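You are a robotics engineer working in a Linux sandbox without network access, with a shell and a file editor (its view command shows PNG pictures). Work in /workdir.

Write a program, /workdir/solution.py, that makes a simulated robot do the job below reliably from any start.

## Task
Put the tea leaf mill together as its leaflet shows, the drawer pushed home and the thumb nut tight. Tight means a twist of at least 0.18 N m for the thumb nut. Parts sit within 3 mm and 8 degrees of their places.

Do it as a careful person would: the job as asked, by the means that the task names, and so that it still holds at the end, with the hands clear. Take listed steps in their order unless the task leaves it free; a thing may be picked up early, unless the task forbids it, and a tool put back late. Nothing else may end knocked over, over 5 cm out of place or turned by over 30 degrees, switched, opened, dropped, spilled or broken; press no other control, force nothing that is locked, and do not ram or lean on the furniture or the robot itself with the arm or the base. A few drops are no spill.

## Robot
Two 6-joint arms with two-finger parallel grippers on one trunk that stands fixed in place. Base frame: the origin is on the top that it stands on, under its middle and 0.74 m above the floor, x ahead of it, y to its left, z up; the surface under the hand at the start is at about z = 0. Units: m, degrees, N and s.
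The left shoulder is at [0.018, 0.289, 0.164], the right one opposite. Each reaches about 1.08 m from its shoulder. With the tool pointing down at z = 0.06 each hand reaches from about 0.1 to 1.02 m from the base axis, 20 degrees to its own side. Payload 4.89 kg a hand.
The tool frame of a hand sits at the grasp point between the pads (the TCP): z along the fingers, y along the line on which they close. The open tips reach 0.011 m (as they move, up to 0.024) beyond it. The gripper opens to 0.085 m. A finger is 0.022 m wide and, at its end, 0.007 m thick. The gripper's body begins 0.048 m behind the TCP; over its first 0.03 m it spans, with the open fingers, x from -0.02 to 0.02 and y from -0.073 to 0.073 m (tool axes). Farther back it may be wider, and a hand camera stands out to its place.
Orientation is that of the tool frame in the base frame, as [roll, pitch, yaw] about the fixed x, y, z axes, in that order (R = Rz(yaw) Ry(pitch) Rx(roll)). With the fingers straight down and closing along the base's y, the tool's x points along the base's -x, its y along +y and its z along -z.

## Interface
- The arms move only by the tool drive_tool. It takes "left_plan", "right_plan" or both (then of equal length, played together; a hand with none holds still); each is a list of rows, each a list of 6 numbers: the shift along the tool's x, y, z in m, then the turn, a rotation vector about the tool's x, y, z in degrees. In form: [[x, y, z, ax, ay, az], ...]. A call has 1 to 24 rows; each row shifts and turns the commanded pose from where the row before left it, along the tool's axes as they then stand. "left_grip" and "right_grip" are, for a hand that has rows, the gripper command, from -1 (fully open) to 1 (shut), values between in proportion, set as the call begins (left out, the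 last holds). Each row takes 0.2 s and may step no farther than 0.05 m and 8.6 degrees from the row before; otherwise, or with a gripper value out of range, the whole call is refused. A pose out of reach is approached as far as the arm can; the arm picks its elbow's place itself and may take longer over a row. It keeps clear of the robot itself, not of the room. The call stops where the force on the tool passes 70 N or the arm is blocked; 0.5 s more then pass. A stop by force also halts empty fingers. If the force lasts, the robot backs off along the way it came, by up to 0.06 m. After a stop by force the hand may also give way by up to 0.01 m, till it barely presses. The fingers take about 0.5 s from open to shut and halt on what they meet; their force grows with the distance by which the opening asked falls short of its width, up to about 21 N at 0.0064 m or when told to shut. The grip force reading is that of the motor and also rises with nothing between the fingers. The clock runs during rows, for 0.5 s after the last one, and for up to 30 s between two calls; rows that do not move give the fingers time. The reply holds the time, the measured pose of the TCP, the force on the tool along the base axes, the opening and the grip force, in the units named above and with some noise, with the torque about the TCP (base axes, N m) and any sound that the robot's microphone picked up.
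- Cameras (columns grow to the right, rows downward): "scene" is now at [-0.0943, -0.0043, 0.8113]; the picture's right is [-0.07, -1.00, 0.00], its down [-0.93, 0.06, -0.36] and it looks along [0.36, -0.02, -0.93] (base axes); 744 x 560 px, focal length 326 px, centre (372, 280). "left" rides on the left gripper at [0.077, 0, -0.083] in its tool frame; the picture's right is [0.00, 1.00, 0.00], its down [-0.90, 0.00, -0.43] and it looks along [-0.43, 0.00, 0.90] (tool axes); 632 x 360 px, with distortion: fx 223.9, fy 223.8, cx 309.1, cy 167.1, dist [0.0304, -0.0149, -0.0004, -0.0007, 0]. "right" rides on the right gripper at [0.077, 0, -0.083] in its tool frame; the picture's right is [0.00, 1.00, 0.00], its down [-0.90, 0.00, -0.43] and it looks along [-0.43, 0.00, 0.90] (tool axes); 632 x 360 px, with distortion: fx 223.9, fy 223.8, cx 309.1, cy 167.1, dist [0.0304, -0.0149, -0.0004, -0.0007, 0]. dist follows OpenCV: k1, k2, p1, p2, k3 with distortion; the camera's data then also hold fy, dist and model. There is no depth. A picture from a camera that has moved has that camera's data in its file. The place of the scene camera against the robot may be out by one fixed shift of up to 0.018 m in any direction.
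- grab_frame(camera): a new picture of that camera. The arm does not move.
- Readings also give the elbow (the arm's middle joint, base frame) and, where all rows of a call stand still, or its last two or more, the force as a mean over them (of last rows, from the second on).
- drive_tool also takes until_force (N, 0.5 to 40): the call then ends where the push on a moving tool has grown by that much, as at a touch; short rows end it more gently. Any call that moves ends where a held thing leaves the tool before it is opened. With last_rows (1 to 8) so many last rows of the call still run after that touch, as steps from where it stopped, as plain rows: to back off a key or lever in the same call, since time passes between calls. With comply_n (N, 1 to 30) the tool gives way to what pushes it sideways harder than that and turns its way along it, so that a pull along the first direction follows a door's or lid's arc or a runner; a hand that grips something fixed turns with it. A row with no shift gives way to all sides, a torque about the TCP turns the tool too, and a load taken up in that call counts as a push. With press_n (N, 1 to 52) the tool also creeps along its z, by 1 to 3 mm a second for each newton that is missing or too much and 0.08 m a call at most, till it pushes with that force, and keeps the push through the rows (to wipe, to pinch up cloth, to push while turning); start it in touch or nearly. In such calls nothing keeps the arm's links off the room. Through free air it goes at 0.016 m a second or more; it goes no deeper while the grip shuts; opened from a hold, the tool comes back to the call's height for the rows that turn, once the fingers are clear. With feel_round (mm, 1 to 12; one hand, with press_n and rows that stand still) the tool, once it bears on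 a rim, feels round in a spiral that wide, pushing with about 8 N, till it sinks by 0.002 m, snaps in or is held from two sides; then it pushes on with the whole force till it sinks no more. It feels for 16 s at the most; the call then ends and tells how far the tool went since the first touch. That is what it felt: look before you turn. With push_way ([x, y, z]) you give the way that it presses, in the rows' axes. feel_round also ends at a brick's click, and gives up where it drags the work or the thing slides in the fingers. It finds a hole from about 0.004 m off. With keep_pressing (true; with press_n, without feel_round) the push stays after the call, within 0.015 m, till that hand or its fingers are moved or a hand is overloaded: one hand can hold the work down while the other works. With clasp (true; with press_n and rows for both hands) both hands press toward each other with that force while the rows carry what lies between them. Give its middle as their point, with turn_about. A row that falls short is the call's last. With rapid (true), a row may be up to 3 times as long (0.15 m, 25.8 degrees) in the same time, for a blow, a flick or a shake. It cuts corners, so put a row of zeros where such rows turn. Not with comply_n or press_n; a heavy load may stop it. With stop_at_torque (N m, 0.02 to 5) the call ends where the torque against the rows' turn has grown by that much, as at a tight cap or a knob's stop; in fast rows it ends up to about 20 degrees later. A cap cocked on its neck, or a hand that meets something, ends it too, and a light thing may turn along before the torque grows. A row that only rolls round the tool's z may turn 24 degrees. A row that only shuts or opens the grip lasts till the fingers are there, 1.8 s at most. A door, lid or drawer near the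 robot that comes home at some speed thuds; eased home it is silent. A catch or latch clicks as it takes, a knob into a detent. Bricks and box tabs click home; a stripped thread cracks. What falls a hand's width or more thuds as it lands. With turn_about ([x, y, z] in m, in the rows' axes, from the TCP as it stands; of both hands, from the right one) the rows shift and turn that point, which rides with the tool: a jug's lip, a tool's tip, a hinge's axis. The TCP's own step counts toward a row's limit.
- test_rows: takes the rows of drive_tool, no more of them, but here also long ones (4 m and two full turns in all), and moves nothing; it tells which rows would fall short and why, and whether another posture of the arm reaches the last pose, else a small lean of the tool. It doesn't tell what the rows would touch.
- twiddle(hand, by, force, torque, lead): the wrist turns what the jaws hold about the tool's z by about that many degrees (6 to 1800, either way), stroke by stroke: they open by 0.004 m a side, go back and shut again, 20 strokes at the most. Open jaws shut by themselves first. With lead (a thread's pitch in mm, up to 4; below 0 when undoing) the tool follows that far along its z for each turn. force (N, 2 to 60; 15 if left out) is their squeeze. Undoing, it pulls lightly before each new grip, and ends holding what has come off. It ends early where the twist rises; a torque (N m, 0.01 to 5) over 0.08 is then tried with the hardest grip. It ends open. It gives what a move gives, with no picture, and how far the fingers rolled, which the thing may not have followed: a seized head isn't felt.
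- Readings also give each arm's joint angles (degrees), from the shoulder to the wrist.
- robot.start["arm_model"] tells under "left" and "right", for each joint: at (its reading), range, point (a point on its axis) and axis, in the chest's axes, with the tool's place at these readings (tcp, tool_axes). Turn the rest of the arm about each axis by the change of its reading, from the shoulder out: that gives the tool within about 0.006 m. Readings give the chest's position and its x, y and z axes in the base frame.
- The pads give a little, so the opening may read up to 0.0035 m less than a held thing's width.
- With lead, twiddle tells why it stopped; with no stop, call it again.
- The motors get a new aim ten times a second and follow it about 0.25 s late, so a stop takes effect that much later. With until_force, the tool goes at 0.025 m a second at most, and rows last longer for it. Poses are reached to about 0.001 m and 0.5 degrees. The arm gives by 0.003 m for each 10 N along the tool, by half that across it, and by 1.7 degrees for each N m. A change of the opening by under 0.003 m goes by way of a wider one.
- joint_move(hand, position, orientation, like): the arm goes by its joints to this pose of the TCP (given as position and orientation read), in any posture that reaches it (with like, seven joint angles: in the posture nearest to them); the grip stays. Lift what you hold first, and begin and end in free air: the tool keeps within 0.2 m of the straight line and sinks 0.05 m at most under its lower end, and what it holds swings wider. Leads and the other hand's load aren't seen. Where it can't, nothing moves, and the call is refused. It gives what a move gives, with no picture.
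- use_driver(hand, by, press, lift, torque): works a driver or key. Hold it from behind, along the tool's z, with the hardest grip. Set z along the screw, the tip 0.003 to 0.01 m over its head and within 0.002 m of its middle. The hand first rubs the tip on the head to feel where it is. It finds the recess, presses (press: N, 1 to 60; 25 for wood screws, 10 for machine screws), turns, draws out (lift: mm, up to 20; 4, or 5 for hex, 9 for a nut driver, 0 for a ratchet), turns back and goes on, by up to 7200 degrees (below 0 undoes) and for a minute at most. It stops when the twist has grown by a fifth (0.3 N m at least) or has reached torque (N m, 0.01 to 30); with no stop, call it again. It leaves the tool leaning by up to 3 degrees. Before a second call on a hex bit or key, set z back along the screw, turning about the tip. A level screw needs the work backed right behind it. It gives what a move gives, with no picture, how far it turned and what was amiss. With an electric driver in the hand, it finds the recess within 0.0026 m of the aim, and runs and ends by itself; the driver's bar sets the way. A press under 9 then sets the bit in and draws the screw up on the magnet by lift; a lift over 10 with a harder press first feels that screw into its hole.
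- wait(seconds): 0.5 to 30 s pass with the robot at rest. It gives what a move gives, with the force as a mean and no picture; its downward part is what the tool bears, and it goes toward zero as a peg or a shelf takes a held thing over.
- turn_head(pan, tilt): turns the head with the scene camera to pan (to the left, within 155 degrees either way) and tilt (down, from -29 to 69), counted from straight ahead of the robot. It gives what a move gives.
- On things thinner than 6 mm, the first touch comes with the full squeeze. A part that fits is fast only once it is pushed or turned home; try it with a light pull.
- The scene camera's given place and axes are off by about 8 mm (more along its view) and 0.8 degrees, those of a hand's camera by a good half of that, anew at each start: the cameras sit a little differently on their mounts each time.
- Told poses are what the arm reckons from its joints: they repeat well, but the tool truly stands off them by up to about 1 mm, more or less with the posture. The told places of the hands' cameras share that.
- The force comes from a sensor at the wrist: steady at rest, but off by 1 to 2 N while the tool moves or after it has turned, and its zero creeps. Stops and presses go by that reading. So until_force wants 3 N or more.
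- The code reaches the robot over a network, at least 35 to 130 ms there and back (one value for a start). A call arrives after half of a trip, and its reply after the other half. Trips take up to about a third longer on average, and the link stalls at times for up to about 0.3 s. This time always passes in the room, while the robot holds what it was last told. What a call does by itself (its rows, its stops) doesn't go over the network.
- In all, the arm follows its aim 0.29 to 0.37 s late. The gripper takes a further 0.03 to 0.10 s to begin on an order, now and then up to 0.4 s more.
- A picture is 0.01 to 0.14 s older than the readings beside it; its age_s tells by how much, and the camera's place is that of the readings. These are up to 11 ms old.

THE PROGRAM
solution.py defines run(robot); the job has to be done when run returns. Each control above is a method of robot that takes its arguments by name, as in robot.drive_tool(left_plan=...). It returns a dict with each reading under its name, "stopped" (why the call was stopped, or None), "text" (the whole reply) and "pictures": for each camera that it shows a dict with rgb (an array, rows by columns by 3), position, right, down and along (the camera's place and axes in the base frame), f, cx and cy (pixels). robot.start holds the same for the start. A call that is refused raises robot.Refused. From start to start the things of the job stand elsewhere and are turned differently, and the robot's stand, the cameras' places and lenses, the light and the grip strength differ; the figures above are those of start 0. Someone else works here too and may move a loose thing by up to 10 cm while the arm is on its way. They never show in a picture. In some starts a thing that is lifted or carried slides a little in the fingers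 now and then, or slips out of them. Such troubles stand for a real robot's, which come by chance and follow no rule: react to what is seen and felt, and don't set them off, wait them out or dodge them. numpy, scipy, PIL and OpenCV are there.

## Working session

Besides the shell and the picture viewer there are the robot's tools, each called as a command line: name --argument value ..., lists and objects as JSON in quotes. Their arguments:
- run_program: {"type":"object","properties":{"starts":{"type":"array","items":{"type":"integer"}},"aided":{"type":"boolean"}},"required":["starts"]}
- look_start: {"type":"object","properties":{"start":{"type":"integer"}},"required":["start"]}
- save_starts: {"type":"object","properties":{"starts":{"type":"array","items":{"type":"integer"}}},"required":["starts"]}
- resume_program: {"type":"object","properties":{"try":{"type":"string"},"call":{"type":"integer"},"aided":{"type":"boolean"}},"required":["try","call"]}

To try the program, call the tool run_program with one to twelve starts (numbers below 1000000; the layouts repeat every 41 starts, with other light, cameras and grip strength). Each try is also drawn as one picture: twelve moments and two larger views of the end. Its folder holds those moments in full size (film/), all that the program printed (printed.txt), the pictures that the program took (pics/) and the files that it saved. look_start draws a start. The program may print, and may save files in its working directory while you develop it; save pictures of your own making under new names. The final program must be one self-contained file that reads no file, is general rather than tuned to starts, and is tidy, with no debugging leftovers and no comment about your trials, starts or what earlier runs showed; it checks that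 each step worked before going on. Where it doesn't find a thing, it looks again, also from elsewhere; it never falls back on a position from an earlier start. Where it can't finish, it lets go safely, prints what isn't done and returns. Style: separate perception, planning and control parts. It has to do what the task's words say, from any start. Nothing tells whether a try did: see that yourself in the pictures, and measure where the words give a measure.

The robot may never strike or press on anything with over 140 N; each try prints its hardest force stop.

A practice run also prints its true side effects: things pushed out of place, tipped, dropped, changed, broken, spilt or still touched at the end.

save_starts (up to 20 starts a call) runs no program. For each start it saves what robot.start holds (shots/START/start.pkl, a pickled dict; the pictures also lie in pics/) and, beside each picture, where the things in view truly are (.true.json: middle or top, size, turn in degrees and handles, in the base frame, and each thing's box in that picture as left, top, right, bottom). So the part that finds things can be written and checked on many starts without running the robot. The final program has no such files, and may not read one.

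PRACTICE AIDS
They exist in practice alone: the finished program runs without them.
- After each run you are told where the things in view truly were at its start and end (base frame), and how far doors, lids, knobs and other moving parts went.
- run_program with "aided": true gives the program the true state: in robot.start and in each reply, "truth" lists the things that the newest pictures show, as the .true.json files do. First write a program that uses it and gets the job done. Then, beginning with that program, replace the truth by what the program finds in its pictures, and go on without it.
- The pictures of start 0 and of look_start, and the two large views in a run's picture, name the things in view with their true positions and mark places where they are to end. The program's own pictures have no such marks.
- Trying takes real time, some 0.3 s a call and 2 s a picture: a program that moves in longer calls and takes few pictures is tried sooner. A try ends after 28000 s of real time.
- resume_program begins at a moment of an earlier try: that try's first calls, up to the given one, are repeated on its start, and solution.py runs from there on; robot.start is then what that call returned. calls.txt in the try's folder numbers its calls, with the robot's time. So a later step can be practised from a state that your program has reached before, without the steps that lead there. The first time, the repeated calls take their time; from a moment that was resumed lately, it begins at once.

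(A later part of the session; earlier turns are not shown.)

```bash
cd /workdir && cat src/f_job.py
```

```text
# =============================================================================
# The job
# =============================================================================


class Job:
    """Fits the parts one by one. Each step is chosen from what is known at the time, so a setback only costs a step."""

    SETBACKS = 20  # for one part
    CAUTIONS = (0.0, 0.008, 0.0, 0.016)  # by turns, so that a way that has failed is not just tried again
    GIVE = 1.5  # N: the push from the side that a part gives way to as it goes in
    SNUG = 0.1  # N m: the nut has begun to bear
    TIGHT = 0.25  # N m: what the nut needs, and what the wrist's reading may be out by

    def __init__(self, robot):
        self.link, self.world = Link(robot), World()
        self.hands = Hands(self.link, self.world)
        self.eyes = Eyes(self.link, self.hands, self.world)
        self.planner = self.hands.planner
        self.plays = itertools.cycle((0.001, 0.003, -0.001))  # how high over the slot's floor each try holds the drawer

    def do(self):
        """Returns the parts that could not be fitted."""
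        for number, part in enumerate(STEPS):
            if not self.persist(lambda: self.fit(part), self.SETBACKS):
                return STEPS[number:]
        return () if self.persist(lambda: self.check(DRAWER), 3) else (DRAWER,)

    def persist(self, action, tries):
        for self.world.caution in itertools.islice(itertools.cycle(self.CAUTIONS), tries):
            try:
                self.get_clear()
                action()
                return True
            except (Setback, self.link.robot.Refused) as setback:
                print("Setback:", setback)
        return False

    def get_clear(self):
        """Lifts the hands out of the work, and forgets what they no longer hold."""
        for side, arm in self.hands.arms.items():
            load = self.world.loads.get(side)
            if load and not arm.holds(load.hold):
                del self.world.loads[side]
                self.world.tumbled.add(load.part)
                self.world.last_seen[load.part] = Frame(arm.frame.p * (1, 1, 0))
            self.hands.withdraw(side)

    def let_go(self):
        """Sets down whatever is still held."""
        for side, load in list(self.world.loads.items()):
            self.park(side, load)

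    def fit(self, part):
        for _ in range(15):
            if part in self.world.fitted:
                return self.check(part)
            self.next_step(part)
        raise Setback(f"the {part.name} gets no nearer to its seat")

    def next_step(self, part):
        world, eyes, planner = self.world, self.eyes, self.planner
        if LEAFLET not in world.places:
            eyes.survey()
        elif MILL not in world.places:
            eyes.seek(MILL)
        elif not eyes.mounts[SIDES[0]]:
            eyes.find_front(eyes.calibrate(SIDES[0]))
        elif not world.front_known:
            eyes.find_front()
        elif world.loads:
            (side, load), = world.loads.items()
            choice = load.for_fitting and not load.spoilt and planner.fitting(side, load)
            if choice:
                (self.slide_in if part is DRAWER else self.put_on)(choice, load)
            else:
                self.park(side, load)
        elif not world.form(part):
            eyes.seek(part)
        elif part in world.tumbled:
            eyes.inspect(part)
        elif HOPPER not in world.fitted and not all(map(planner.fittable, self.to_fit)):
            self.turn_mill(expect(planner.mill_move(self.to_fit), "there is no room round the mill"))
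        else:
            form = world.form(part)
            grasp = expect(planner.direct(form) or planner.relay(form), f"the {part.name} cannot be reached")
            if eyes.mounts[grasp.choice.side]:
                self.take(grasp.choice, grasp.load)
            else:
                eyes.calibrate(grasp.choice.side)

    @property
    def to_fit(self):
        return [part for part in STEPS if part not in self.world.fitted]

    def take(self, choice, load):
        """Takes a part up from the table."""
        world, part, hold, side = self.world, load.part, load.hold, choice.side
        form = world.form(part)
        planned = world.places[form]
        arm = self.hands.reach(choice)
        arm.open(gape(hold))
        try:
            for backs in ((0.07, 0.05), (0.0,)):
                self.eyes.see(side, form)
                place = world.places[form]
                grip = carried(choice.way[-1], planned, Frame(place.p, planned.R) if form.round else place)
                self.hands.check_way(side, [backed_off(grip, back) for back in (*backs, 0)], [part])
                met = arm.feel(*(backed_off(grip, back) for back in backs))
                expect(not met, f"the fingers met something over the {part.name}")
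            arm.shut()
            if not arm.grips(hold):
                arm.open(gape(hold))
                world.tumbled.add(part)
                raise Setback(f"the fingers missed the {part.name}")
        except Setback:
            arm.feel(backed_off(arm.state, max(0.08 - arm.state[2], 0)), force=12)
            raise
        load.taken = Frame((arm.frame.inverse() * tool_frame(grip)).p * (1, 0, 1)) * load.taken
        world.loads[side] = load
        world.forget(part)
        self.eyes.look(side)
        arm.move(backed_off(grip, 0.07), choice.way[0], step=0.02)

    def release(self, arm, load):
        arm.open(slack_grip(load.hold))
        del self.world.loads[arm.side]

    def park(self, side, load):
        """Sets a held part down on the table."""
        world, name = self.world, load.part.name
        choice = expect(self.planner.parking(side, load), f"there is no room for the {name}")
        arm = self.hands.reach(choice)
        spot = tool_frame(choice.way[-1]) * load.in_tool
        self.eyes.look(side)
        down = placing_state(load, spot, choice.way[-1][3])
        self.hands.check_way(side, [down], [])
        arm.feel(shifted(down, -UP * 0.001), force=4)
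        expect(arm.holds(load.hold) and arm.state[2] < down[2] + 0.02, f"the {name} did not get to the table")
        if isinstance(load.hold, Pinch) or arm.state[2] > down[2] + 0.008:
            world.tumbled.add(load.part)
        self.release(arm, load)
        world.put(load.form.settled, Frame.upright(*spot.p[:2], 0, spot.yaw))
        arm.move(choice.way[0])
        self.eyes.look(side)

    def turn_mill(self, choice):
        """Lifts the mill by its spindle just clear of the table, and sets it down turned."""
        world, hold = self.world, MILL.holds[0]
        arm = self.hands.reach(choice)
        arm.open(gape(hold))
        planned = world.places[MILL]
        self.eyes.see(choice.side, MILL)
        mill = world.places[MILL]
        _, grip, *_, goal, perch = (shifted(state, mill.p - planned.p) for state in choice.way)
        expect(not arm.feel(grip), "the fingers met something over the mill")
        start = arm.frame
        try:
            arm.shut()
            expect(arm.grips(hold), "the fingers missed the spindle")
            world.front_known = bool(world.fitted)
            arm.move(shifted(grip, UP * 0.011), step=0.004)
            arm.move(shifted(goal, UP * 0.011), step=0.01)
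        finally:
            arm.go([np.r_[arm.state[:2], grip[2] - 0.004, arm.state[3:]]], 0.003)
            moved = arm.frame * start.inverse() * mill
            world.put(MILL, Frame.upright(*moved.p[:2], 0, moved.yaw))
            arm.open(gape(hold))
        arm.move(perch)
        self.eyes.look(choice.side)

    def line_up(self, arm, goal):
        """Looks and moves in turn, till the hand is at the goal, which follows from the mill and the load as seen."""
        for count in range(5):
            self.eyes.see(arm.side, MILL, may_hide=True)
            state = goal()
            miss = np.abs(state - arm.state)
            if count and miss[:3].max() < 0.002 and miss[3:].max() < 1.5:
                return
            self.hands.check_way(arm.side, [state], [MILL, *self.world.fitted])
            expect(not arm.feel(raised(state, arm.state[2]), state), "the part met something on its way to the mill")
        raise Setback("the part does not come into line with the mill")

    def put_on(self, choice, load):
        """Lowers a held part over the spindle to its seat."""
        world, part = self.world, load.part
        arm = self.hands.reach(choice)
        load.misses += 1

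        def state(height):
            return shifted(placing_state(load, world.seat(part), choice.way[0][3]), UP * (height - part.seat[2]))

        def left():
            """How far it has still to go."""
            return arm.state[2] - state(part.seat[2] + part.release)[2]

        self.line_up(arm, lambda: state(SPINDLE_TIP + 0.008))
        push = 5 if part is NUT else 12
        arm.feel(state(SPINDLE_TIP + 0.004), state(part.seat[2] + part.release - 0.0015), force=push, comply_n=self.GIVE)
        for _ in range(2):
            if arm.holds(load.hold) and left() > 0.002:
                self.eyes.look(arm.side)
            if arm.holds(load.hold) and left() > 0.002:
                arm.feel_round()
            if arm.holds(load.hold) and left() > 0.002:
                arm.feel(shifted(arm.state, -UP * (left() + 0.0015)), force=push, comply_n=self.GIVE)
        if arm.holds(load.hold):
            expect(left() < 0.003, f"the {part.name} does not go down")
            if part is NUT:
                self.tighten(arm, load.hold, choice.way[0][3])
        self.release(arm, load)
        world.fitted += (part,)
        arm.move(raised(arm.state, choice.way[0][2]), step=0.02)

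    def tighten(self, arm, hold, yaw):
        """Screws the held nut down in long strokes, each from this yaw, and twists it tight once it bears."""
        again = shifted(holding_state(hold, self.world.seat(NUT), yaw, 0), UP * 0.001)
        for _ in range(15):
            if arm.roll(yaw - 2 * STROKE, THREAD_LEAD, stop_at_torque=self.SNUG):
                reply = self.link.call("twiddle", hand=arm.side, by=90, force=15, torque=self.TIGHT, lead=1000 * THREAD_LEAD)
                if "torque asked" in (reply["stopped"] or ""):
                    return
            arm.open(slack_grip(hold))
            arm.roll(yaw)
            arm.move(again)
            arm.shut()
            expect(arm.grips(hold), "the thumb nut has come off")
        raise Setback("the thumb nut does not get tight")

    def slide_in(self, choice, load):
        """Slides the held drawer into its slot as far as the fingers allow, and pushes it home."""
        world, play = self.world, next(self.plays)
        arm = self.hands.reach(choice)
        load.misses += 1

        def states():
            return drawer_states(load, world.places[MILL], choice.way[0][3], play)

        self.line_up(arm, lambda: states()[0])
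        mill, (out, inside) = world.places[MILL], states()
        first_depth, last_depth = mill.local([out[:3], inside[:3]])[:, 1]
        way = [at_depth(out, mill, first_depth + 0.005), at_depth(out, mill, first_depth + 0.024)]
        try:
            for depth in (first_depth + 0.024, last_depth):
                arm.feel(*way, force=10, comply_n=self.GIVE)
                self.eyes.see(arm.side, MILL, may_hide=True)
                mill = world.places[MILL]
                expect(arm.holds(load.hold) and mill.local(arm.state[:3])[1] > depth - 0.004, "the drawer does not go in")
                way = [at_depth(arm.state, mill, last_depth)]
        except Setback:
            arm.feel(at_depth(arm.state, world.last_seen[MILL], first_depth - 0.004), force=10)
            raise
        self.release(arm, load)
        world.fitted += (DRAWER,)
        self.push_home(arm, *choice.way[0][3:])

    def push_home(self, arm, yaw, tilt):
        mill = self.world.places[MILL]
        behind, home = pushing_states(mill, yaw + wrap(4 * (mill.yaw - yaw)) / 4, tilt)
        expect(not arm.feel(behind), "the fingers met something before the drawer")
        arm.shut()
        arm.feel(shifted(home, mill.R[:, 1] * 0.002), force=3)
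        clear = shifted(arm.state, -mill.R[:, 1] * 0.015)
        arm.move(clear, step=0.01)
        arm.move(raised(clear, PERCH))
        arm.open()

    def check(self, part):
        """Looks whether a fitted part is in its seat; a drawer that stands out is pushed again."""
        world = self.world
        if MILL not in world.places:
            self.eyes.seek(MILL)
        mill = world.places[MILL]
        view, shown = self.eyes.look_from(world.seat(part)(part.middle), mill.yaw + 90, 35, 0.24)
        expect(MILL in shown, "the mill is not where it was")
        body, off = seat_check(view, world, part)


def run(robot):
    job = Job(robot)
    undone = job.do()
    if undone:
        job.persist(job.let_go, 3)
        print("Not done:", ", ".join(part.name for part in undone))
```

```bash
cd /workdir && for f in x_log mock m_dbg resume data lg build x_e7 t_track t_seat truth; do echo "#### $f"; cat dev/$f.py; done
```

```text
#### x_log
# ---- development logging ----
import pickle as _pk, time as _tm, traceback as _tb, builtins as _bi, os as _os
_BY={p.name:p for p in STEPS}; _BY['leaflet']=LEAFLET; _BY['leaf mill base']=MILL
_LOG=open('log.txt','w'); _S=dict(T={},n=0,job=None,t0=_tm.time())
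def _log(*a): _bi.print(*a,file=_LOG,flush=True)
def print(*a): _bi.print('[%.0f]'%_S['job'].link.readings['t'],*[str(x)[:150] for x in a]); _log('PRINT',*a); 'short' in str(a) and _log('     TEXT',_S.get('text'),[_S['job'].link.readings[s+'_joint angles'] for s in SIDES])
def _true(th):
    c=np.array(th['centre']); n=th['name']; F=Frame.upright(c[0],c[1],th['foot_top_z'][0],th['yaw'])
    if n=='leaflet': return Frame.upright(c[0],c[1],0,th['yaw']+90)*Frame((-0.0965,0,0))
    return F*Frame({'powder drawer':(0,0.0105,0),'mill crank':(-0.0365,0,0)}.get(n,(0,0,0)))
def _tw(F): return np.r_[F.p*1000,Rotation.from_matrix(F.R).as_rotvec(degrees=True)].round(1).tolist()
def _plain(F): return (F.p,F.R)
_STATES=open('states.pkl','wb')
def _state(job):
    w=job.world; P=lambda d:{t.name:_plain(p) for t,p in d.items()}
    return dict(places=P(w.places),last_seen=P(w.last_seen),fitted=[t.name for t in w.fitted],table=w.table,wall=w.wall,front_known=w.front_known,known=dict(_S['T']),
        mounts={s:m and _plain(m) for s,m in job.eyes.mounts.items()},
        loads={s:dict(part=l.part.name,width=l.hold.width,taken=_plain(l.taken),looked=l.looked and _plain(l.looked),slip=_plain(l.slip),for_fitting=l.for_fitting) for s,l in w.loads.items()})
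def _restore(job,R):
    w=job.world; w.table,w.wall,w.front_known=R['table'],R['wall'],R['front_known']; w.fitted=tuple(_BY[n] for n in R['fitted'])
    w.places.update({_BY[n]:Frame(*p) for n,p in R['places'].items()}); w.last_seen.update({_BY[n]:Frame(*p) for n,p in R['last_seen'].items()})
    for s in SIDES: job.eyes.cameras[s]=Frame(*R['cameras'][s]); job.eyes.mounts[s]=R['mounts'][s] and Frame(*R['mounts'][s])
    for s,l in R['loads'].items():
        w.loads[s]=Load(_BY[l['part']],Hold((0,0,0),l['width'],()),Frame(*l['taken']),for_fitting=l.get('for_fitting',True),looked=l.get('looked') and Frame(*l['looked']),slip=Frame(*l['slip']) if 'slip' in l else Frame())
class _Robot:
    def __init__(s,r):
        s._r=r; s.start=r.start; s.Refused=r.Refused; s.calls=_S.get('calls0',0); R=_S.get('resume')
        if R:
            s.start={**r.start,'arm_model':R['arm_model'],'chest position':R['chest'],'pictures':dict.fromkeys(SIDES,dict(position=(0,0,0),right=(1,0,0),down=(0,1,0),along=(0,0,1)))}
            _S['T']={**R['known'],**_S['T']}
    def __getattr__(s,name):
        def f(**k):
            if name=='test_rows':
                r=s._r.test_rows(**k); s.calls+=1; _S['text']=r['text']; return r
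            job=_S['job']; _pk.dump((s.calls,_state(job)),_STATES); _STATES.flush()
            r=getattr(s._r,name)(**k); s.calls+=1
            if 'right_position' in r and name!='test_rows': _S['text']=' | '.join(l for l in r['text'].split('\n') if not l.startswith(('left_','right_','chest','head','t:','truth')))[:700]
            for th in r.get('truth') or []: _S['T'][th['name']]=th
            if name=='grab_frame':
                _S['n']+=1; w=job.world; side=k['camera']; m=job.eyes.mounts[side]; ld=w.loads.get(side)
                _pk.dump(dict(side=side,pic=dict(r['pictures'][side]),last={a:b for a,b in job.link.readings.items() if a not in('pictures','truth')},truth=r.get('truth'),known=dict(_S['T']),mount=m and _plain(m),camera=_plain(job.eyes.cameras[side]),
                    places={t.name:_plain(p) for t,p in w.places.items()},fitted=[t.name for t in w.fitted],table=w.table,
                    load=ld and (ld.part.name,_plain(ld.in_tool),ld.hold.width,ld.taken and _plain(ld.taken),ld.looked and _plain(ld.looked)),step=_S.get('step')),open('v%03d.pkl'%_S['n'],'wb'))
                _log('  #%d picture v%03d %s'%(s.calls,_S['n'],side))
            elif 'right_position' in r:
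                side=k.get('hand') or ('left' if 'left_plan' in k else 'right'); job.link.readings=r; a=job.hands.arms[side]
                _log('  #%d t%.1f %s %s %d rows %s'%(s.calls,r['t'],name,side[0],len(k.get(side+'_plan',())),{x:(y if not isinstance(y,float) else round(y,2)) for x,y in k.items() if not x.endswith('plan') and x not in('push_way','hand')} or ''),
                     (a.state*[1e3,1e3,1e3,1,1]).round(1).tolist(),'F',r[side+'_force'],'M',r[side+'_moment'],'o',r[side+'_opening'],(r['stopped'] or '')[:200],
                     {x:y for x,y in r.items() if not x.startswith(('left','right','chest','head')) and x not in('t','text','stopped','truth','pictures')} or '')
                if name=='twiddle' or 'feel_round' in k: _log('     TEXT',' | '.join(l for l in r['text'].split('\n') if not l.startswith(('left','right','chest','head')))[:600])
            return r
        return f
def _trace(cls,name):
    f=getattr(cls,name)
    def g(self,*a,**k):
        t=_tm.process_time(); _S['step']=name
        _log('>>',name,*[x.name if isinstance(x,Thing) else x.part.name if isinstance(x,Load) else '%s %s score %.3f'%(x.side,(x.way[-1]*[1e3,1e3,1e3,1,1]).round(0).tolist(),x.score) if isinstance(x,Choice) else x if isinstance(x,str) else '' for x in a])
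        return f(self,*a,**k)
    setattr(cls,name,g)
for _c,_ns in ((Job,'take park turn_mill put_on tighten slide_in push_home check stand_up retake'),(Eyes,'survey seek calibrate find_front')):
    for _n in _ns.split():
        if hasattr(_c,_n): _trace(_c,_n)
_take_in=take_in
def take_in(world,view,*a,**k):
    shown=_take_in(world,view,*a,**k); out=[]
    if _S.get('quiet'): return shown
    for t,b in shown.items():
        th=_S['T'].get(t.name); e=''
        if th: e=' e%s'%((b.place.p-_true(th).p)[:2]*1000).round(1).tolist()+('' if t.round else ' y%.1f'%wrap(b.place.yaw-th['yaw']))+(' TILT%d'%th['tilt'] if th['tilt']>3 else '')
        else: e=' @%s'%(b.place.p[:2]*1000).round(0).tolist()+('' if t.round else ' y%.0f'%b.place.yaw)
        out.append('%s c%.2f s%.2f v%.1f%s'%(t.name.split()[-1],b.colour,b.support,b.share,e))
    _log('     shown:',' | '.join(out),'; missing',[t.name.split()[-1] for t in SEARCH_ORDER if world.loose(t) and t not in world.places]); return shown
_follow=follow_load
def follow_load(view,load,*a):
    first=load.looked is None; b=_follow(view,load,*a); th=_S['T'].get(load.part.name); P=view.hand*load.in_tool
    _log('     load:','FIRST' if first else '','s%.2f'%b.support,'slip',np.array(_tw(load.pads.inverse()*load.slip*load.pads))[[0,2,4]].tolist(),th and 'true-used %s tilt %s/%.0f'%(((np.array(th['centre'])-P(load.part.middle))*1000).round(1).tolist(),th['tilt'],P.lean)); return b
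_seat=seat_check
def seat_check(view,world,part):
    r=_seat(view,world,part); th=_S['T'].get(part.name); m=_S['T'].get(MILL.name)
    _log('     seat:',part.name,'s%.2f n%d'%(r[0].support,r[0].points),_tw(r[1]),th and m and 'true %s tilt %s'%(_tw((_true(m)*Frame(part.seat)).inverse()*_true(th)),th['tilt'])); return r
_front=front_of
def front_of(signs):
    r=_front(signs); _log('     front',r,[' '.join('%d:%.1f/%.2f'%(k,*x) for k,x in enumerate(s) if x[0]) for s in signs]); return r
_cal=calibrate
def calibrate(world,views):
    _S['quiet']=True; r=_cal(world,views); _S['quiet']=False; _log('     MOUNT',r and _tw(r))
    for v in views: take_in(world,v)
    return r
_leaf=find_leaflet
def find_leaflet(views):
    r=_leaf(views); th=_S['T'].get('leaflet'); _log('     LEAFLET',r and _tw(r),r and th and _tw(_true(th).inverse()*r),'wall',_S['job'].world.wall,_S['job'].world.table.round(3).tolist()); return r
_init=Job.__init__
def _job_init(self,robot):
    _S['job']=self; _init(self,robot)
    if 'resume' in _S: _restore(self,_S['resume'])
    _pk.dump(dict(arm_model=robot.start['arm_model'],chest=robot.start['chest position'],cameras={s:_plain(c) for s,c in self.eyes.cameras.items()}),_STATES)
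Job.__init__=_job_init
_run=run
def run(robot):
    for th in robot.start.get('truth') or []: _S['T'][th['name']]=th
    r=_Robot(robot)
    try: _run(r)
    except Exception: _bi.print(_tb.format_exc()[-1500:]); _log(_tb.format_exc())
    print('end; calls %d pictures %d real %.0f s cpu %.0f s'%(r.calls,_S['n'],_tm.time()-_S['t0'],_tm.process_time()))
Job.SETBACKS=8
#### mock
"""Kinematic mock: runs Job with perfect perception, to test the planning."""
import sol
from truth import *
import sys,time,traceback
class Refused(Exception): pass
class Robot:
    Refused=Refused
    def __init__(s,n,seed):
        d=load(f'/workdir/shots/{n}/start.pkl'); s.r=d; s.start=s.r; s.T=true_world(shot_things(n)).places; s.wall=EDGES[n]+0.02; s.t=0; s.calls=0
        s.rng=np.random.default_rng(seed*100+n); s.seed=seed; s.held=None; s.ev=[]
        for t in SEARCH_ORDER:
            if t not in s.T: s.T[t]=Frame.upright(0.4,-0.4); s.ev.append('made-up '+t.name)
    def shove(s,t):
        for _ in range(200):
            P=s.T[t]; Q=Frame.upright(*(P.p+heading(s.rng.uniform(0,360))*s.rng.uniform(.05,.1)),P.yaw+s.rng.uniform(-15,15)); pts=Q(t.shape.vertices)
            if min(thing_distance(o,p.local(pts)).min() for o,p in s.T.items() if o is not t)>0.02 and pts[:,0].min()>0.06 and pts[:,1].max()<s.wall-.06 and min(np.linalg.norm((pts-(0.018,y,0))[:,:2],axis=1).min() for y in(-.289,.289))>.1: s.T[t]=Q; s.ev.append('shove '+t.name.split()[-1]); return
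    def frame(s,h): return Frame(s.r[h+'_position'],Rotation.from_euler('xyz',s.r[h+'_orientation'],degrees=True).as_matrix())
    def drive_tool(s,**k):
        h='left' if 'left_plan' in k else 'right'; F=s.frame(h); s.calls+=1
        for row in k[h+'_plan']:
            assert np.linalg.norm(row[:3])<=.05 and np.linalg.norm(row[3:])<=(24 if not any(row[:5]) else 8.6),row
            F=F*Frame(row[:3],Rotation.from_rotvec(row[3:],degrees=True).as_matrix())
        s.t+=.7+.2*len(k[h+'_plan']); s.r=dict(s.r); s.r[h+'_position']=F.p; s.r[h+'_orientation']=Rotation.from_matrix(F.R).as_euler('xyz',degrees=True); s.r['stopped']='torque' if 'stop_at_torque' in k else None
        if s.held and s.held[0]==h: s.T[s.held[1]]=F*s.held[2]
        if h+'_grip' in k:
            g=k[h+'_grip']; s.r[h+'_opening']=float(np.interp(-g,[-1,-.6,-.3,0,.3,.6,1],[0.0,0.0177,0.0297,0.0423,0.0552,0.0683,0.085]))
            if g==1 and s.want: t,w=s.want; s.want=None; s.held=(h,t,F.inverse()*s.T[t]); s.r[h+'_opening']=w
            elif g<1 and s.held:
                t=s.held[1]; s.held=None; s.T[t]=Frame.upright(*s.T[t].p[:2],0,s.T[t].yaw)
        return s.r
    def test_rows(s,**k): return {'text':''}
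    def twiddle(s,**k): return {**s.r,'stopped':'torque asked'}
class V:
    def __init__(s,frame): s.frame=frame
    def table_bounds(s): return np.array([[-.09,-.55],[.73,R.wall-.02]])
def _view(self,side): return V(self.hands.arms[side].frame*Frame(CAMERA_IN_TOOL,np.array([[0,1,0],[-.9,0,-.43],[-.43,0,.9]]).T))
def _take_in(world,view,held=()):
    shown={}
    def inview(t,P): q=view.frame.local(P(t.shape.samples[0])); return np.mean((q[:,2]>0)&(abs(q[:,0]/q[:,2])<1.3)&(abs(q[:,1]/q[:,2]-.06)<.8))>.3
    for t in filter(world.loose,SEARCH_ORDER):
        if inview(t,R.T[t]): world.put(t,R.T[t]); shown[t]=Body(t.shape,R.T[t])
        elif t in world.places and inview(t,world.places[t]): del world.places[t]
    return shown
sol.Eyes.view=_view; sol.take_in=_take_in; sol.follow_load=lambda v,l,o:None; sol.calibrate=lambda w,v:Frame(); sol.slot_signs=lambda v,m:0; sol.front_of=lambda s:0
sol.find_leaflet=lambda v:R.T[LEAFLET]; sol.seat_check=lambda v,w,p:(Body(p.shape,w.seat(p),support=1,points=100,colour=1,share=1),Frame())
sol.print=lambda *a:R.ev.append('!'+' '.join(map(str,a)).replace('Setback: ',''))
def wrapm(cls,name,f):
    g=getattr(cls,name)
    def h(self,*a,**k): f(self,*a,**k); return g(self,*a,**k)
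    setattr(cls,name,h)
def _take(self,c,l):
    R.want=(l.part,l.hold.width)
    if R.seed and l.part is R.when: R.when=None; R.shove(R.what)
    if c.side=='left' or not l.for_fitting or c.way[0][2]<.2 or c.rest[3]*LINKS[OTHER[c.side]].side<-10 and abs(c.rest-self.hands.arms[OTHER[c.side]].state).max()>.01: R.ev.append('%s:%s%s%s%s'%(l.part.name.split()[-1],c.side[0],'' if l.for_fitting else ' relay',' low' if c.way[0][2]<.2 else '',' rest%d'%c.rest[3] if c.rest[3]*LINKS[OTHER[c.side]].side<-10 else ''))
def _turn(self,c): R.want=(MILL,.01); R.ev.append('turn %s %d'%(c.side[0],c.way[-1][3]-c.way[0][3]))
wrapm(Job,'take',_take); wrapm(Job,'turn_mill',_turn)
wrapm(Eyes,'seek',lambda s,t:R.ev.append('seek '+t.name.split()[-1]))
_m=load('/workdir/shots/0/start.pkl'); LINKS={h:Linkage(_m['arm_model'][h],np.array(_m['chest position'])) for h in SIDES}
def one(n,seed):
    global R
    R=Robot(n,seed); R.want=None; R.when=STEPS[R.rng.integers(7)] if R.rng.random()<.5 else DRAWER; R.what=MILL if R.rng.random()<.6 else R.when; t0=time.time()
    try: sol.run(R)
    except Exception: R.ev.append(traceback.format_exc()[-900:])
    print(n,'t%.0f c%d cpu%.0f'%(R.t,R.calls,time.time()-t0),' | '.join(k if len(g)==1 else '%s x%d'%(k,len(g)) for k,g in((k,list(g)) for k,g in itertools.groupby(R.ev))),flush=True)
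if __name__=='__main__':
    seed=int(sys.argv[1])
    for n in (range(sys.argv[2]=='odd',40,2) if sys.argv[2] in('odd','even') else map(int,sys.argv[2:])): one(n,seed)
#### m_dbg
import mock,sol,sys
from mock import *
def why(self,part):
    W=self.world; print(part.name,'at',W.places[part].p,'mill',W.places[MILL].p,W.places[MILL].yaw,'wall',W.wall,'leaflet',W.places[LEAFLET].p)
    names=['slack','wall','mast','other','base','shoulder','upper','bulge','fore','table']+[t.name for t in W.everything() if t is not part]
    for side in SIDES:
        best=[]
        for hold in part.spare_holds:
          for tilt in hold.tilts:
            for yaw in ALL_YAWS:
                g=self.linkages[side].unwound(holding_state(hold,W.places[part],yaw,tilt)); way=np.array(from_above([backed_off(g,b) for b in(.07,.045,.02,0)],.14))
                for rest in self.rests(OTHER[side]):
                    G=self.space(side,gape(hold),None,rest).all_gaps(way,True,(part,)).min(0); best.append((G.min(),names[G.argmin()],tilt,yaw,rest[3]))
        print(side,[(round(b[0]*1000,1),*b[1:]) for b in sorted(best)[::-1][:6]])
    print('fittable',self.fittable(part)); raise SystemExit
_r=Planner.relay
def relay(self,part): return _r(self,part) or why(self,part)
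Planner.relay=relay
try: one(int(sys.argv[2]),int(sys.argv[1]))
except SystemExit: pass
#### resume
"""resume.py RUN CALL extra.py...: builds solution.py so that it goes on from that call with the state that the job had then."""
import sys,pickle,base64,re,os,subprocess
run,call=sys.argv[1],int(sys.argv[2]); root='/workdir/runs/'+run; start=int(run.split('start')[1].split('_')[0])
S=None
if os.path.exists(root+'/states.pkl'):
    with open(root+'/states.pkl','rb') as f:
        head=pickle.load(f)
        while True:
            try: n,s=pickle.load(f)
            except EOFError: break
            if n<=call: S=s
    S={**head,**S}
else:
    d0=pickle.load(open('/workdir/shots/%d/start.pkl'%start,'rb'))
    S=dict(arm_model=d0['arm_model'],chest=d0['chest position'],cameras={},mounts=dict(left=None,right=None),front_known=True)
    for l in open(root+'/log.txt'):
        m=re.search(r"LEAFLET.* wall ([\d.]+)",l)
        if m: S['wall']=float(m.group(1))
        m=re.match(r'  #(\d+) picture (v\d+)',l)
        if m:
            d=pickle.load(open(f'{root}/{m.group(2)}.pkl','rb')); S['cameras'][d['side']]=d['camera']
            if int(m.group(1))>call+1: 
                if d['mount'] and not S['mounts'][d['side']] and d['side']=='right': S['mounts']['right']=d['mount']
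                continue
            S['mounts'][d['side']]=d['mount']; S.update(places=d['places'],last_seen={**S.get('last_seen',{}),**d['places']},fitted=d['fitted'],table=d['table'],known=d['known'])
            S['loads']={d['side']:dict(part=d['load'][0],width=d['load'][2],taken=d['load'][1])} if d['load'] else {}
subprocess.run([sys.executable,'dev/build.py','dev/x_log.py',*sys.argv[3:]])
open('/workdir/solution.py','a').write('\nimport base64 as _b64\n_S["resume"]=_pk.loads(_b64.b64decode(%r)); _S["calls0"]=%d\n'%(base64.b64encode(pickle.dumps(S)),call))
#### data
from truth import *
from mont import mont
import glob,os
_m=load('/workdir/shots/0/start.pkl'); LINK={h:Linkage(_m['arm_model'][h],np.array(_m['chest position'])) for h in SIDES}
class _L: pass
_l=_L(); _l.readings=_m; NOMINAL=Frame(CAMERA_IN_TOOL,(Arm(_l,'right',LINK['right']).frame.inverse()*camera_frame(_m['pictures']['right'])).R)
def view_of(f,offset=None):
    d=load(f); side=d.get('side','right'); l=_L(); l.readings=d['last']; arms={h:Arm(l,h,LINK[h]) for h in SIDES}
    caps=[*MAST,*arm_capsules(LINK[side],arms[side].state)[:6],*arm_capsules(LINK[OTHER[side]],arms[OTHER[side]].state)]
    v=View(d['pic'],arms[side].frame,arms[side].opening,Frame(*d['camera']) if 'camera' in d else NOMINAL,caps,offset); v.side=side; v.name=f[5:-4]
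    T={**d.get('known',{}),**{t['name']:t for t in d['truth'] or []}}
    v.truth={BYNAME[n]:true_place(t) for n,t in T.items()}; v.raw={BYNAME[n]:t for n,t in T.items()}; v.inview=[BYNAME[t['name']] for t in d['truth'] or []]
    return v
RUNS=sorted(glob.glob('runs/014_*'),key=lambda p:int(p.split('start')[1]))
def bgr(v,g=0.7): return (255*(v.rgb[...,::-1]/255.)**g).astype(np.uint8).copy()
def crop(v,shape,place,others=(),size=300,pad=12,dots=True,tag=''):
    P,N=outline(v,Body(shape,place),[Body(shape,place),*others],2.0); uv=v.project(place(P)); all_=v.project(place(shape.vertices))
    c=(all_.min(0)+all_.max(0))/2; r=(all_.max(0)-all_.min(0)).max()/2+pad; k=size/(2*r)
    A=np.array([[k,0,size/2-k*c[0]],[0,k,size/2-k*c[1]]]); im=cv2.warpAffine(bgr(v),A,(size,size),flags=cv2.INTER_CUBIC)
    if len(P) and dots:
        o,s=edges_near(v,uv,N,1.5)
        for p,oo,ss in zip(uv@A[:,:2].T+A[:,2],o,s): cv2.circle(im,tuple(int(round(x)) for x in p),1,(0,255,0) if ss>2.5 and abs(oo)<.9 else (0,0,255),-1)
    cv2.putText(im,tag,(3,12),0,0.4,(0,255,255),1)
    return im
def tw(F): return np.r_[F.p*1000,Rotation.from_matrix(F.R).as_rotvec(degrees=True)]
def thing_of(n): return BYNAME[n] if isinstance(n,str) else tipped(BYNAME[n[0]],*n[1:])
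def logged(f):
    """view + world as the program had them"""
    d=load(f); m=d['mount'] and Frame(*d['mount']); v=view_of(f,m)
    W=World(); W.table=d['table']; W.fitted=tuple(BYNAME[n] for n in d['fitted'])
    for n,p in d['places'].items(): W.put(thing_of(n),Frame(*p))
    v.step=d['step']; v.load=None
    if d['load']:
        part=thing_of(d['load'][0]); v.load=W.loads[v.side]=Load(part,Hold((0,0,0),d['load'][2],()),Frame(*d['load'][1]))
    return v,W

def recal(run,side='right'):
    fs=[f for f in sorted(glob.glob(run+'/v*.pkl')) if load(f)['step']=='calibrate' and load(f)['side']==side][:4]
    vs=[logged(f) for f in fs]
    return calibrate(vs[-1][1],[v for v,_ in vs])
#### lg
import sys,re
# lg.py run from_t to_t [width]: compact log
f,a,b=sys.argv[1],float(sys.argv[2]),float(sys.argv[3]); w=int(sys.argv[4]) if len(sys.argv)>4 else 200; t=0
keep=sys.argv[5].split(',') if len(sys.argv)>5 else None
for l in open('runs/%s/log.txt'%f):
    m=re.match(r'  #\d+ t([\d.]+)',l)
    if m: t=float(m.group(1))
    if a<=t<=b:
        l=re.sub(r' M \[[^]]*\]','',l.rstrip()).replace('drive_tool ','').replace('right_','').replace('left_','').replace(', ',' ').replace(' ; missing []','').replace("'","").replace('the commanded pose is now the measured one','')
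        if keep and 'shown:' in l: l='     shown: '+' | '.join(x for x in l[12:].split(' | ') if x.split()[0:1] and x.split()[0] in keep)+(' ;'+l.split(';')[-1] if 'missing' in l else '')
        l=re.sub(r'seen-vs-used \[[^]]*\] ','',l); l=re.sub(r'stopped in row (\d+) \(\w+ hand\): ',r'STOP\1 ',l).replace('the force on the tool changed by as much as was asked','force').replace('until_force','uf')
        if 'picture' in l: print(l.split()[2],end=' '); continue
        print(l.strip()[:w])
#### build
import sys,glob
parts=sorted(glob.glob('/workdir/src/[a-z]_*.py'))
src=''.join(open(p).read() for p in parts)
open('/workdir/dev/sol.py','w').write(src)
if len(sys.argv)>1:
    extra=''.join('\n\n'+open(a).read() for a in sys.argv[1:] if a!='final')
    open('/workdir/solution.py','w').write(src+extra)
#### x_e7
def _brief(job,tag,pic=True):
    a=job.hands.arms['right']
    if pic: job.link.robot.grab_frame(camera='right')
    n,m=_S['T'][NUT.name],_S['T'][MILL.name]
    _bi.print('%-10s t%.1f'%(tag,job.link.readings['t']),(a.state*[1e3,1e3,1e3,1,1]).round(1),'F',a.reading('force'),a.reading('moment'),'o',a.opening,'nut-mill',((np.array(n['centre'])-m['centre'])*1000).round(1),n['yaw'],n['tilt'],n['foot_top_z'],'mill',m['centre'][:2],m['yaw'],_S.get('text','').replace("right joints allow a turn about the tool's z of",'')[:70])
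def _run(robot):
    np.set_printoptions(suppress=True,precision=3,linewidth=200)
    job=Job(robot); a=job.hands.arms['right']; _brief(job,'start')
    yaw=a.linkage.swing(a.state)+STROKE
    job.tighten(a,NUT.holds[0],yaw); _brief(job,'tight')
    a.shut(); _brief(job,'shut')
    for tq in (0.12,0.16,0.2,0.25,0.3):
        a.drive([[0,0,0,0,0,0.5]]*24,stop_at_torque=tq); _brief(job,'roll%g'%tq); a.open(0.044); a.shut()
    a.open(0.044); _brief(job,'open')
#### t_track
"""Tracking quality at the true place, and for the drawer turned round."""
from data import *
import sys
out=[]
for run in sys.argv[2:]:
  for f in sorted(glob.glob(run+'/v*.pkl')):
    v,W=logged(f)
    if not v.calibrated: continue
    held=[Body(v.load.part.shape,v.hand*v.load.in_tool)] if v.load else []
    for t in SEARCH_ORDER:
        if t in v.inview and W.loose(t) and v.raw[t]['tilt']<3 and v.raw[t]['foot_top_z'][0]<0.003:
            if t is MILL and (MILL not in W.places): continue
            S=Search(v,W.table,[*bodies_of(W,but=[t]),*held]); sh=W.shape(t); P=v.truth[t]
            if t is MILL: P=min((P*Frame.upright(0,0,0,q) for q in(0,90,180,270)),key=lambda p:abs(wrap(p.yaw-W.places[MILL].yaw)))
            if S.colour(sh,P)[1]<0.2: continue
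            b=S.refine(sh,P,0.004); r=dict(f=f,t=t.name,c=b.colour,s=b.support,n=b.points,v=b.share,e=np.linalg.norm((b.place.p-P.p)[:2]),d=np.linalg.norm(v.frame.p-P.p),step=v.step)
            if t is DRAWER:
                c=Frame((0,-0.003,0)); b=S.refine(sh,P*c*Frame.upright(0,0,0,180)*c.inverse(),0.004); r.update(c2=b.colour,s2=b.support,n2=b.points,v2=b.share)
            out.append(r)
pickle.dump(out,open(sys.argv[1],'wb'))
#### t_seat
from data import *
import sys,collections
R=collections.defaultdict(list)
for run in sys.argv[1:]:
  for f in sorted(glob.glob(run+'/v*.pkl')):
    if load(f)['step']!='check': continue
    v,W=logged(f); take_in(W,v); fit=W.fitted
    if MILL not in W.places: print('no mill',f); continue
    part=fit[-1]; r=seat_check(v,W,part); b=seat_check.body; R[part.name].append('%.2f/%s'%(seat_check.gain,r and round(r*1000,1)))
    if len(fit)<7:
        part=STEPS[len(fit)]; W.fitted+=(part,); r=seat_check(v,W,part); b=seat_check.body; R['no '+part.name].append('%.2f/%s'%(seat_check.gain,r and round(r*1000,1)))
for k,x in R.items(): print(k,*x)
#### truth
from sol import *
import pickle,json
np.set_printoptions(suppress=True,precision=3,linewidth=200)
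def load(p): return pickle.load(open(p,'rb'))
BYNAME={p.name:p for p in STEPS}; BYNAME['leaflet']=LEAFLET; BYNAME['leaf mill base']=MILL
def true_place(th):
    c=np.array(th['centre']); n=th['name']
    F=Frame.upright(c[0],c[1],th['foot_top_z'][0],th['yaw'])
    if n=='leaflet': return Frame.upright(c[0],c[1],0,th['yaw']+90)*Frame((-0.0965,0,0))
    if n=='powder drawer': return F*Frame((0,0.0105,0))
    if n=='mill crank': return F*Frame((-0.0365,0,0))
    return F
def true_world(things):
    w=World()
    for th in things: w.places[BYNAME[th['name']]]=true_place(th)
    return w
def shot_things(s):
    T={}
    for c in('scene','left','right'):
        for th in json.load(open(f'/workdir/shots/{s}/pics/000_{c}.true.json'))['things']: T[th['name']]=th
    return list(T.values())
EDGES={int(k):min((0.5,0.55,0.6,0.7),key=lambda e:abs(e-v)) for k,v in json.load(open('/workdir/dev/edges.json')).items()}; EDGES[18]=0.7
def setup(s):
    d=load(f'/workdir/shots/{s}/start.pkl'); w=true_world(shot_things(s)); w.wall=EDGES[s]+0.02
    L={h:Linkage(d['arm_model'][h],np.array(d['chest position'])) for h in('left','right')}
    S={'left':np.array([0.68,0.29,0.45,0,0]),'right':np.array([0.68,-0.29,0.45,0,0])}
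    return w,Planner(w,L,S.get),S
```

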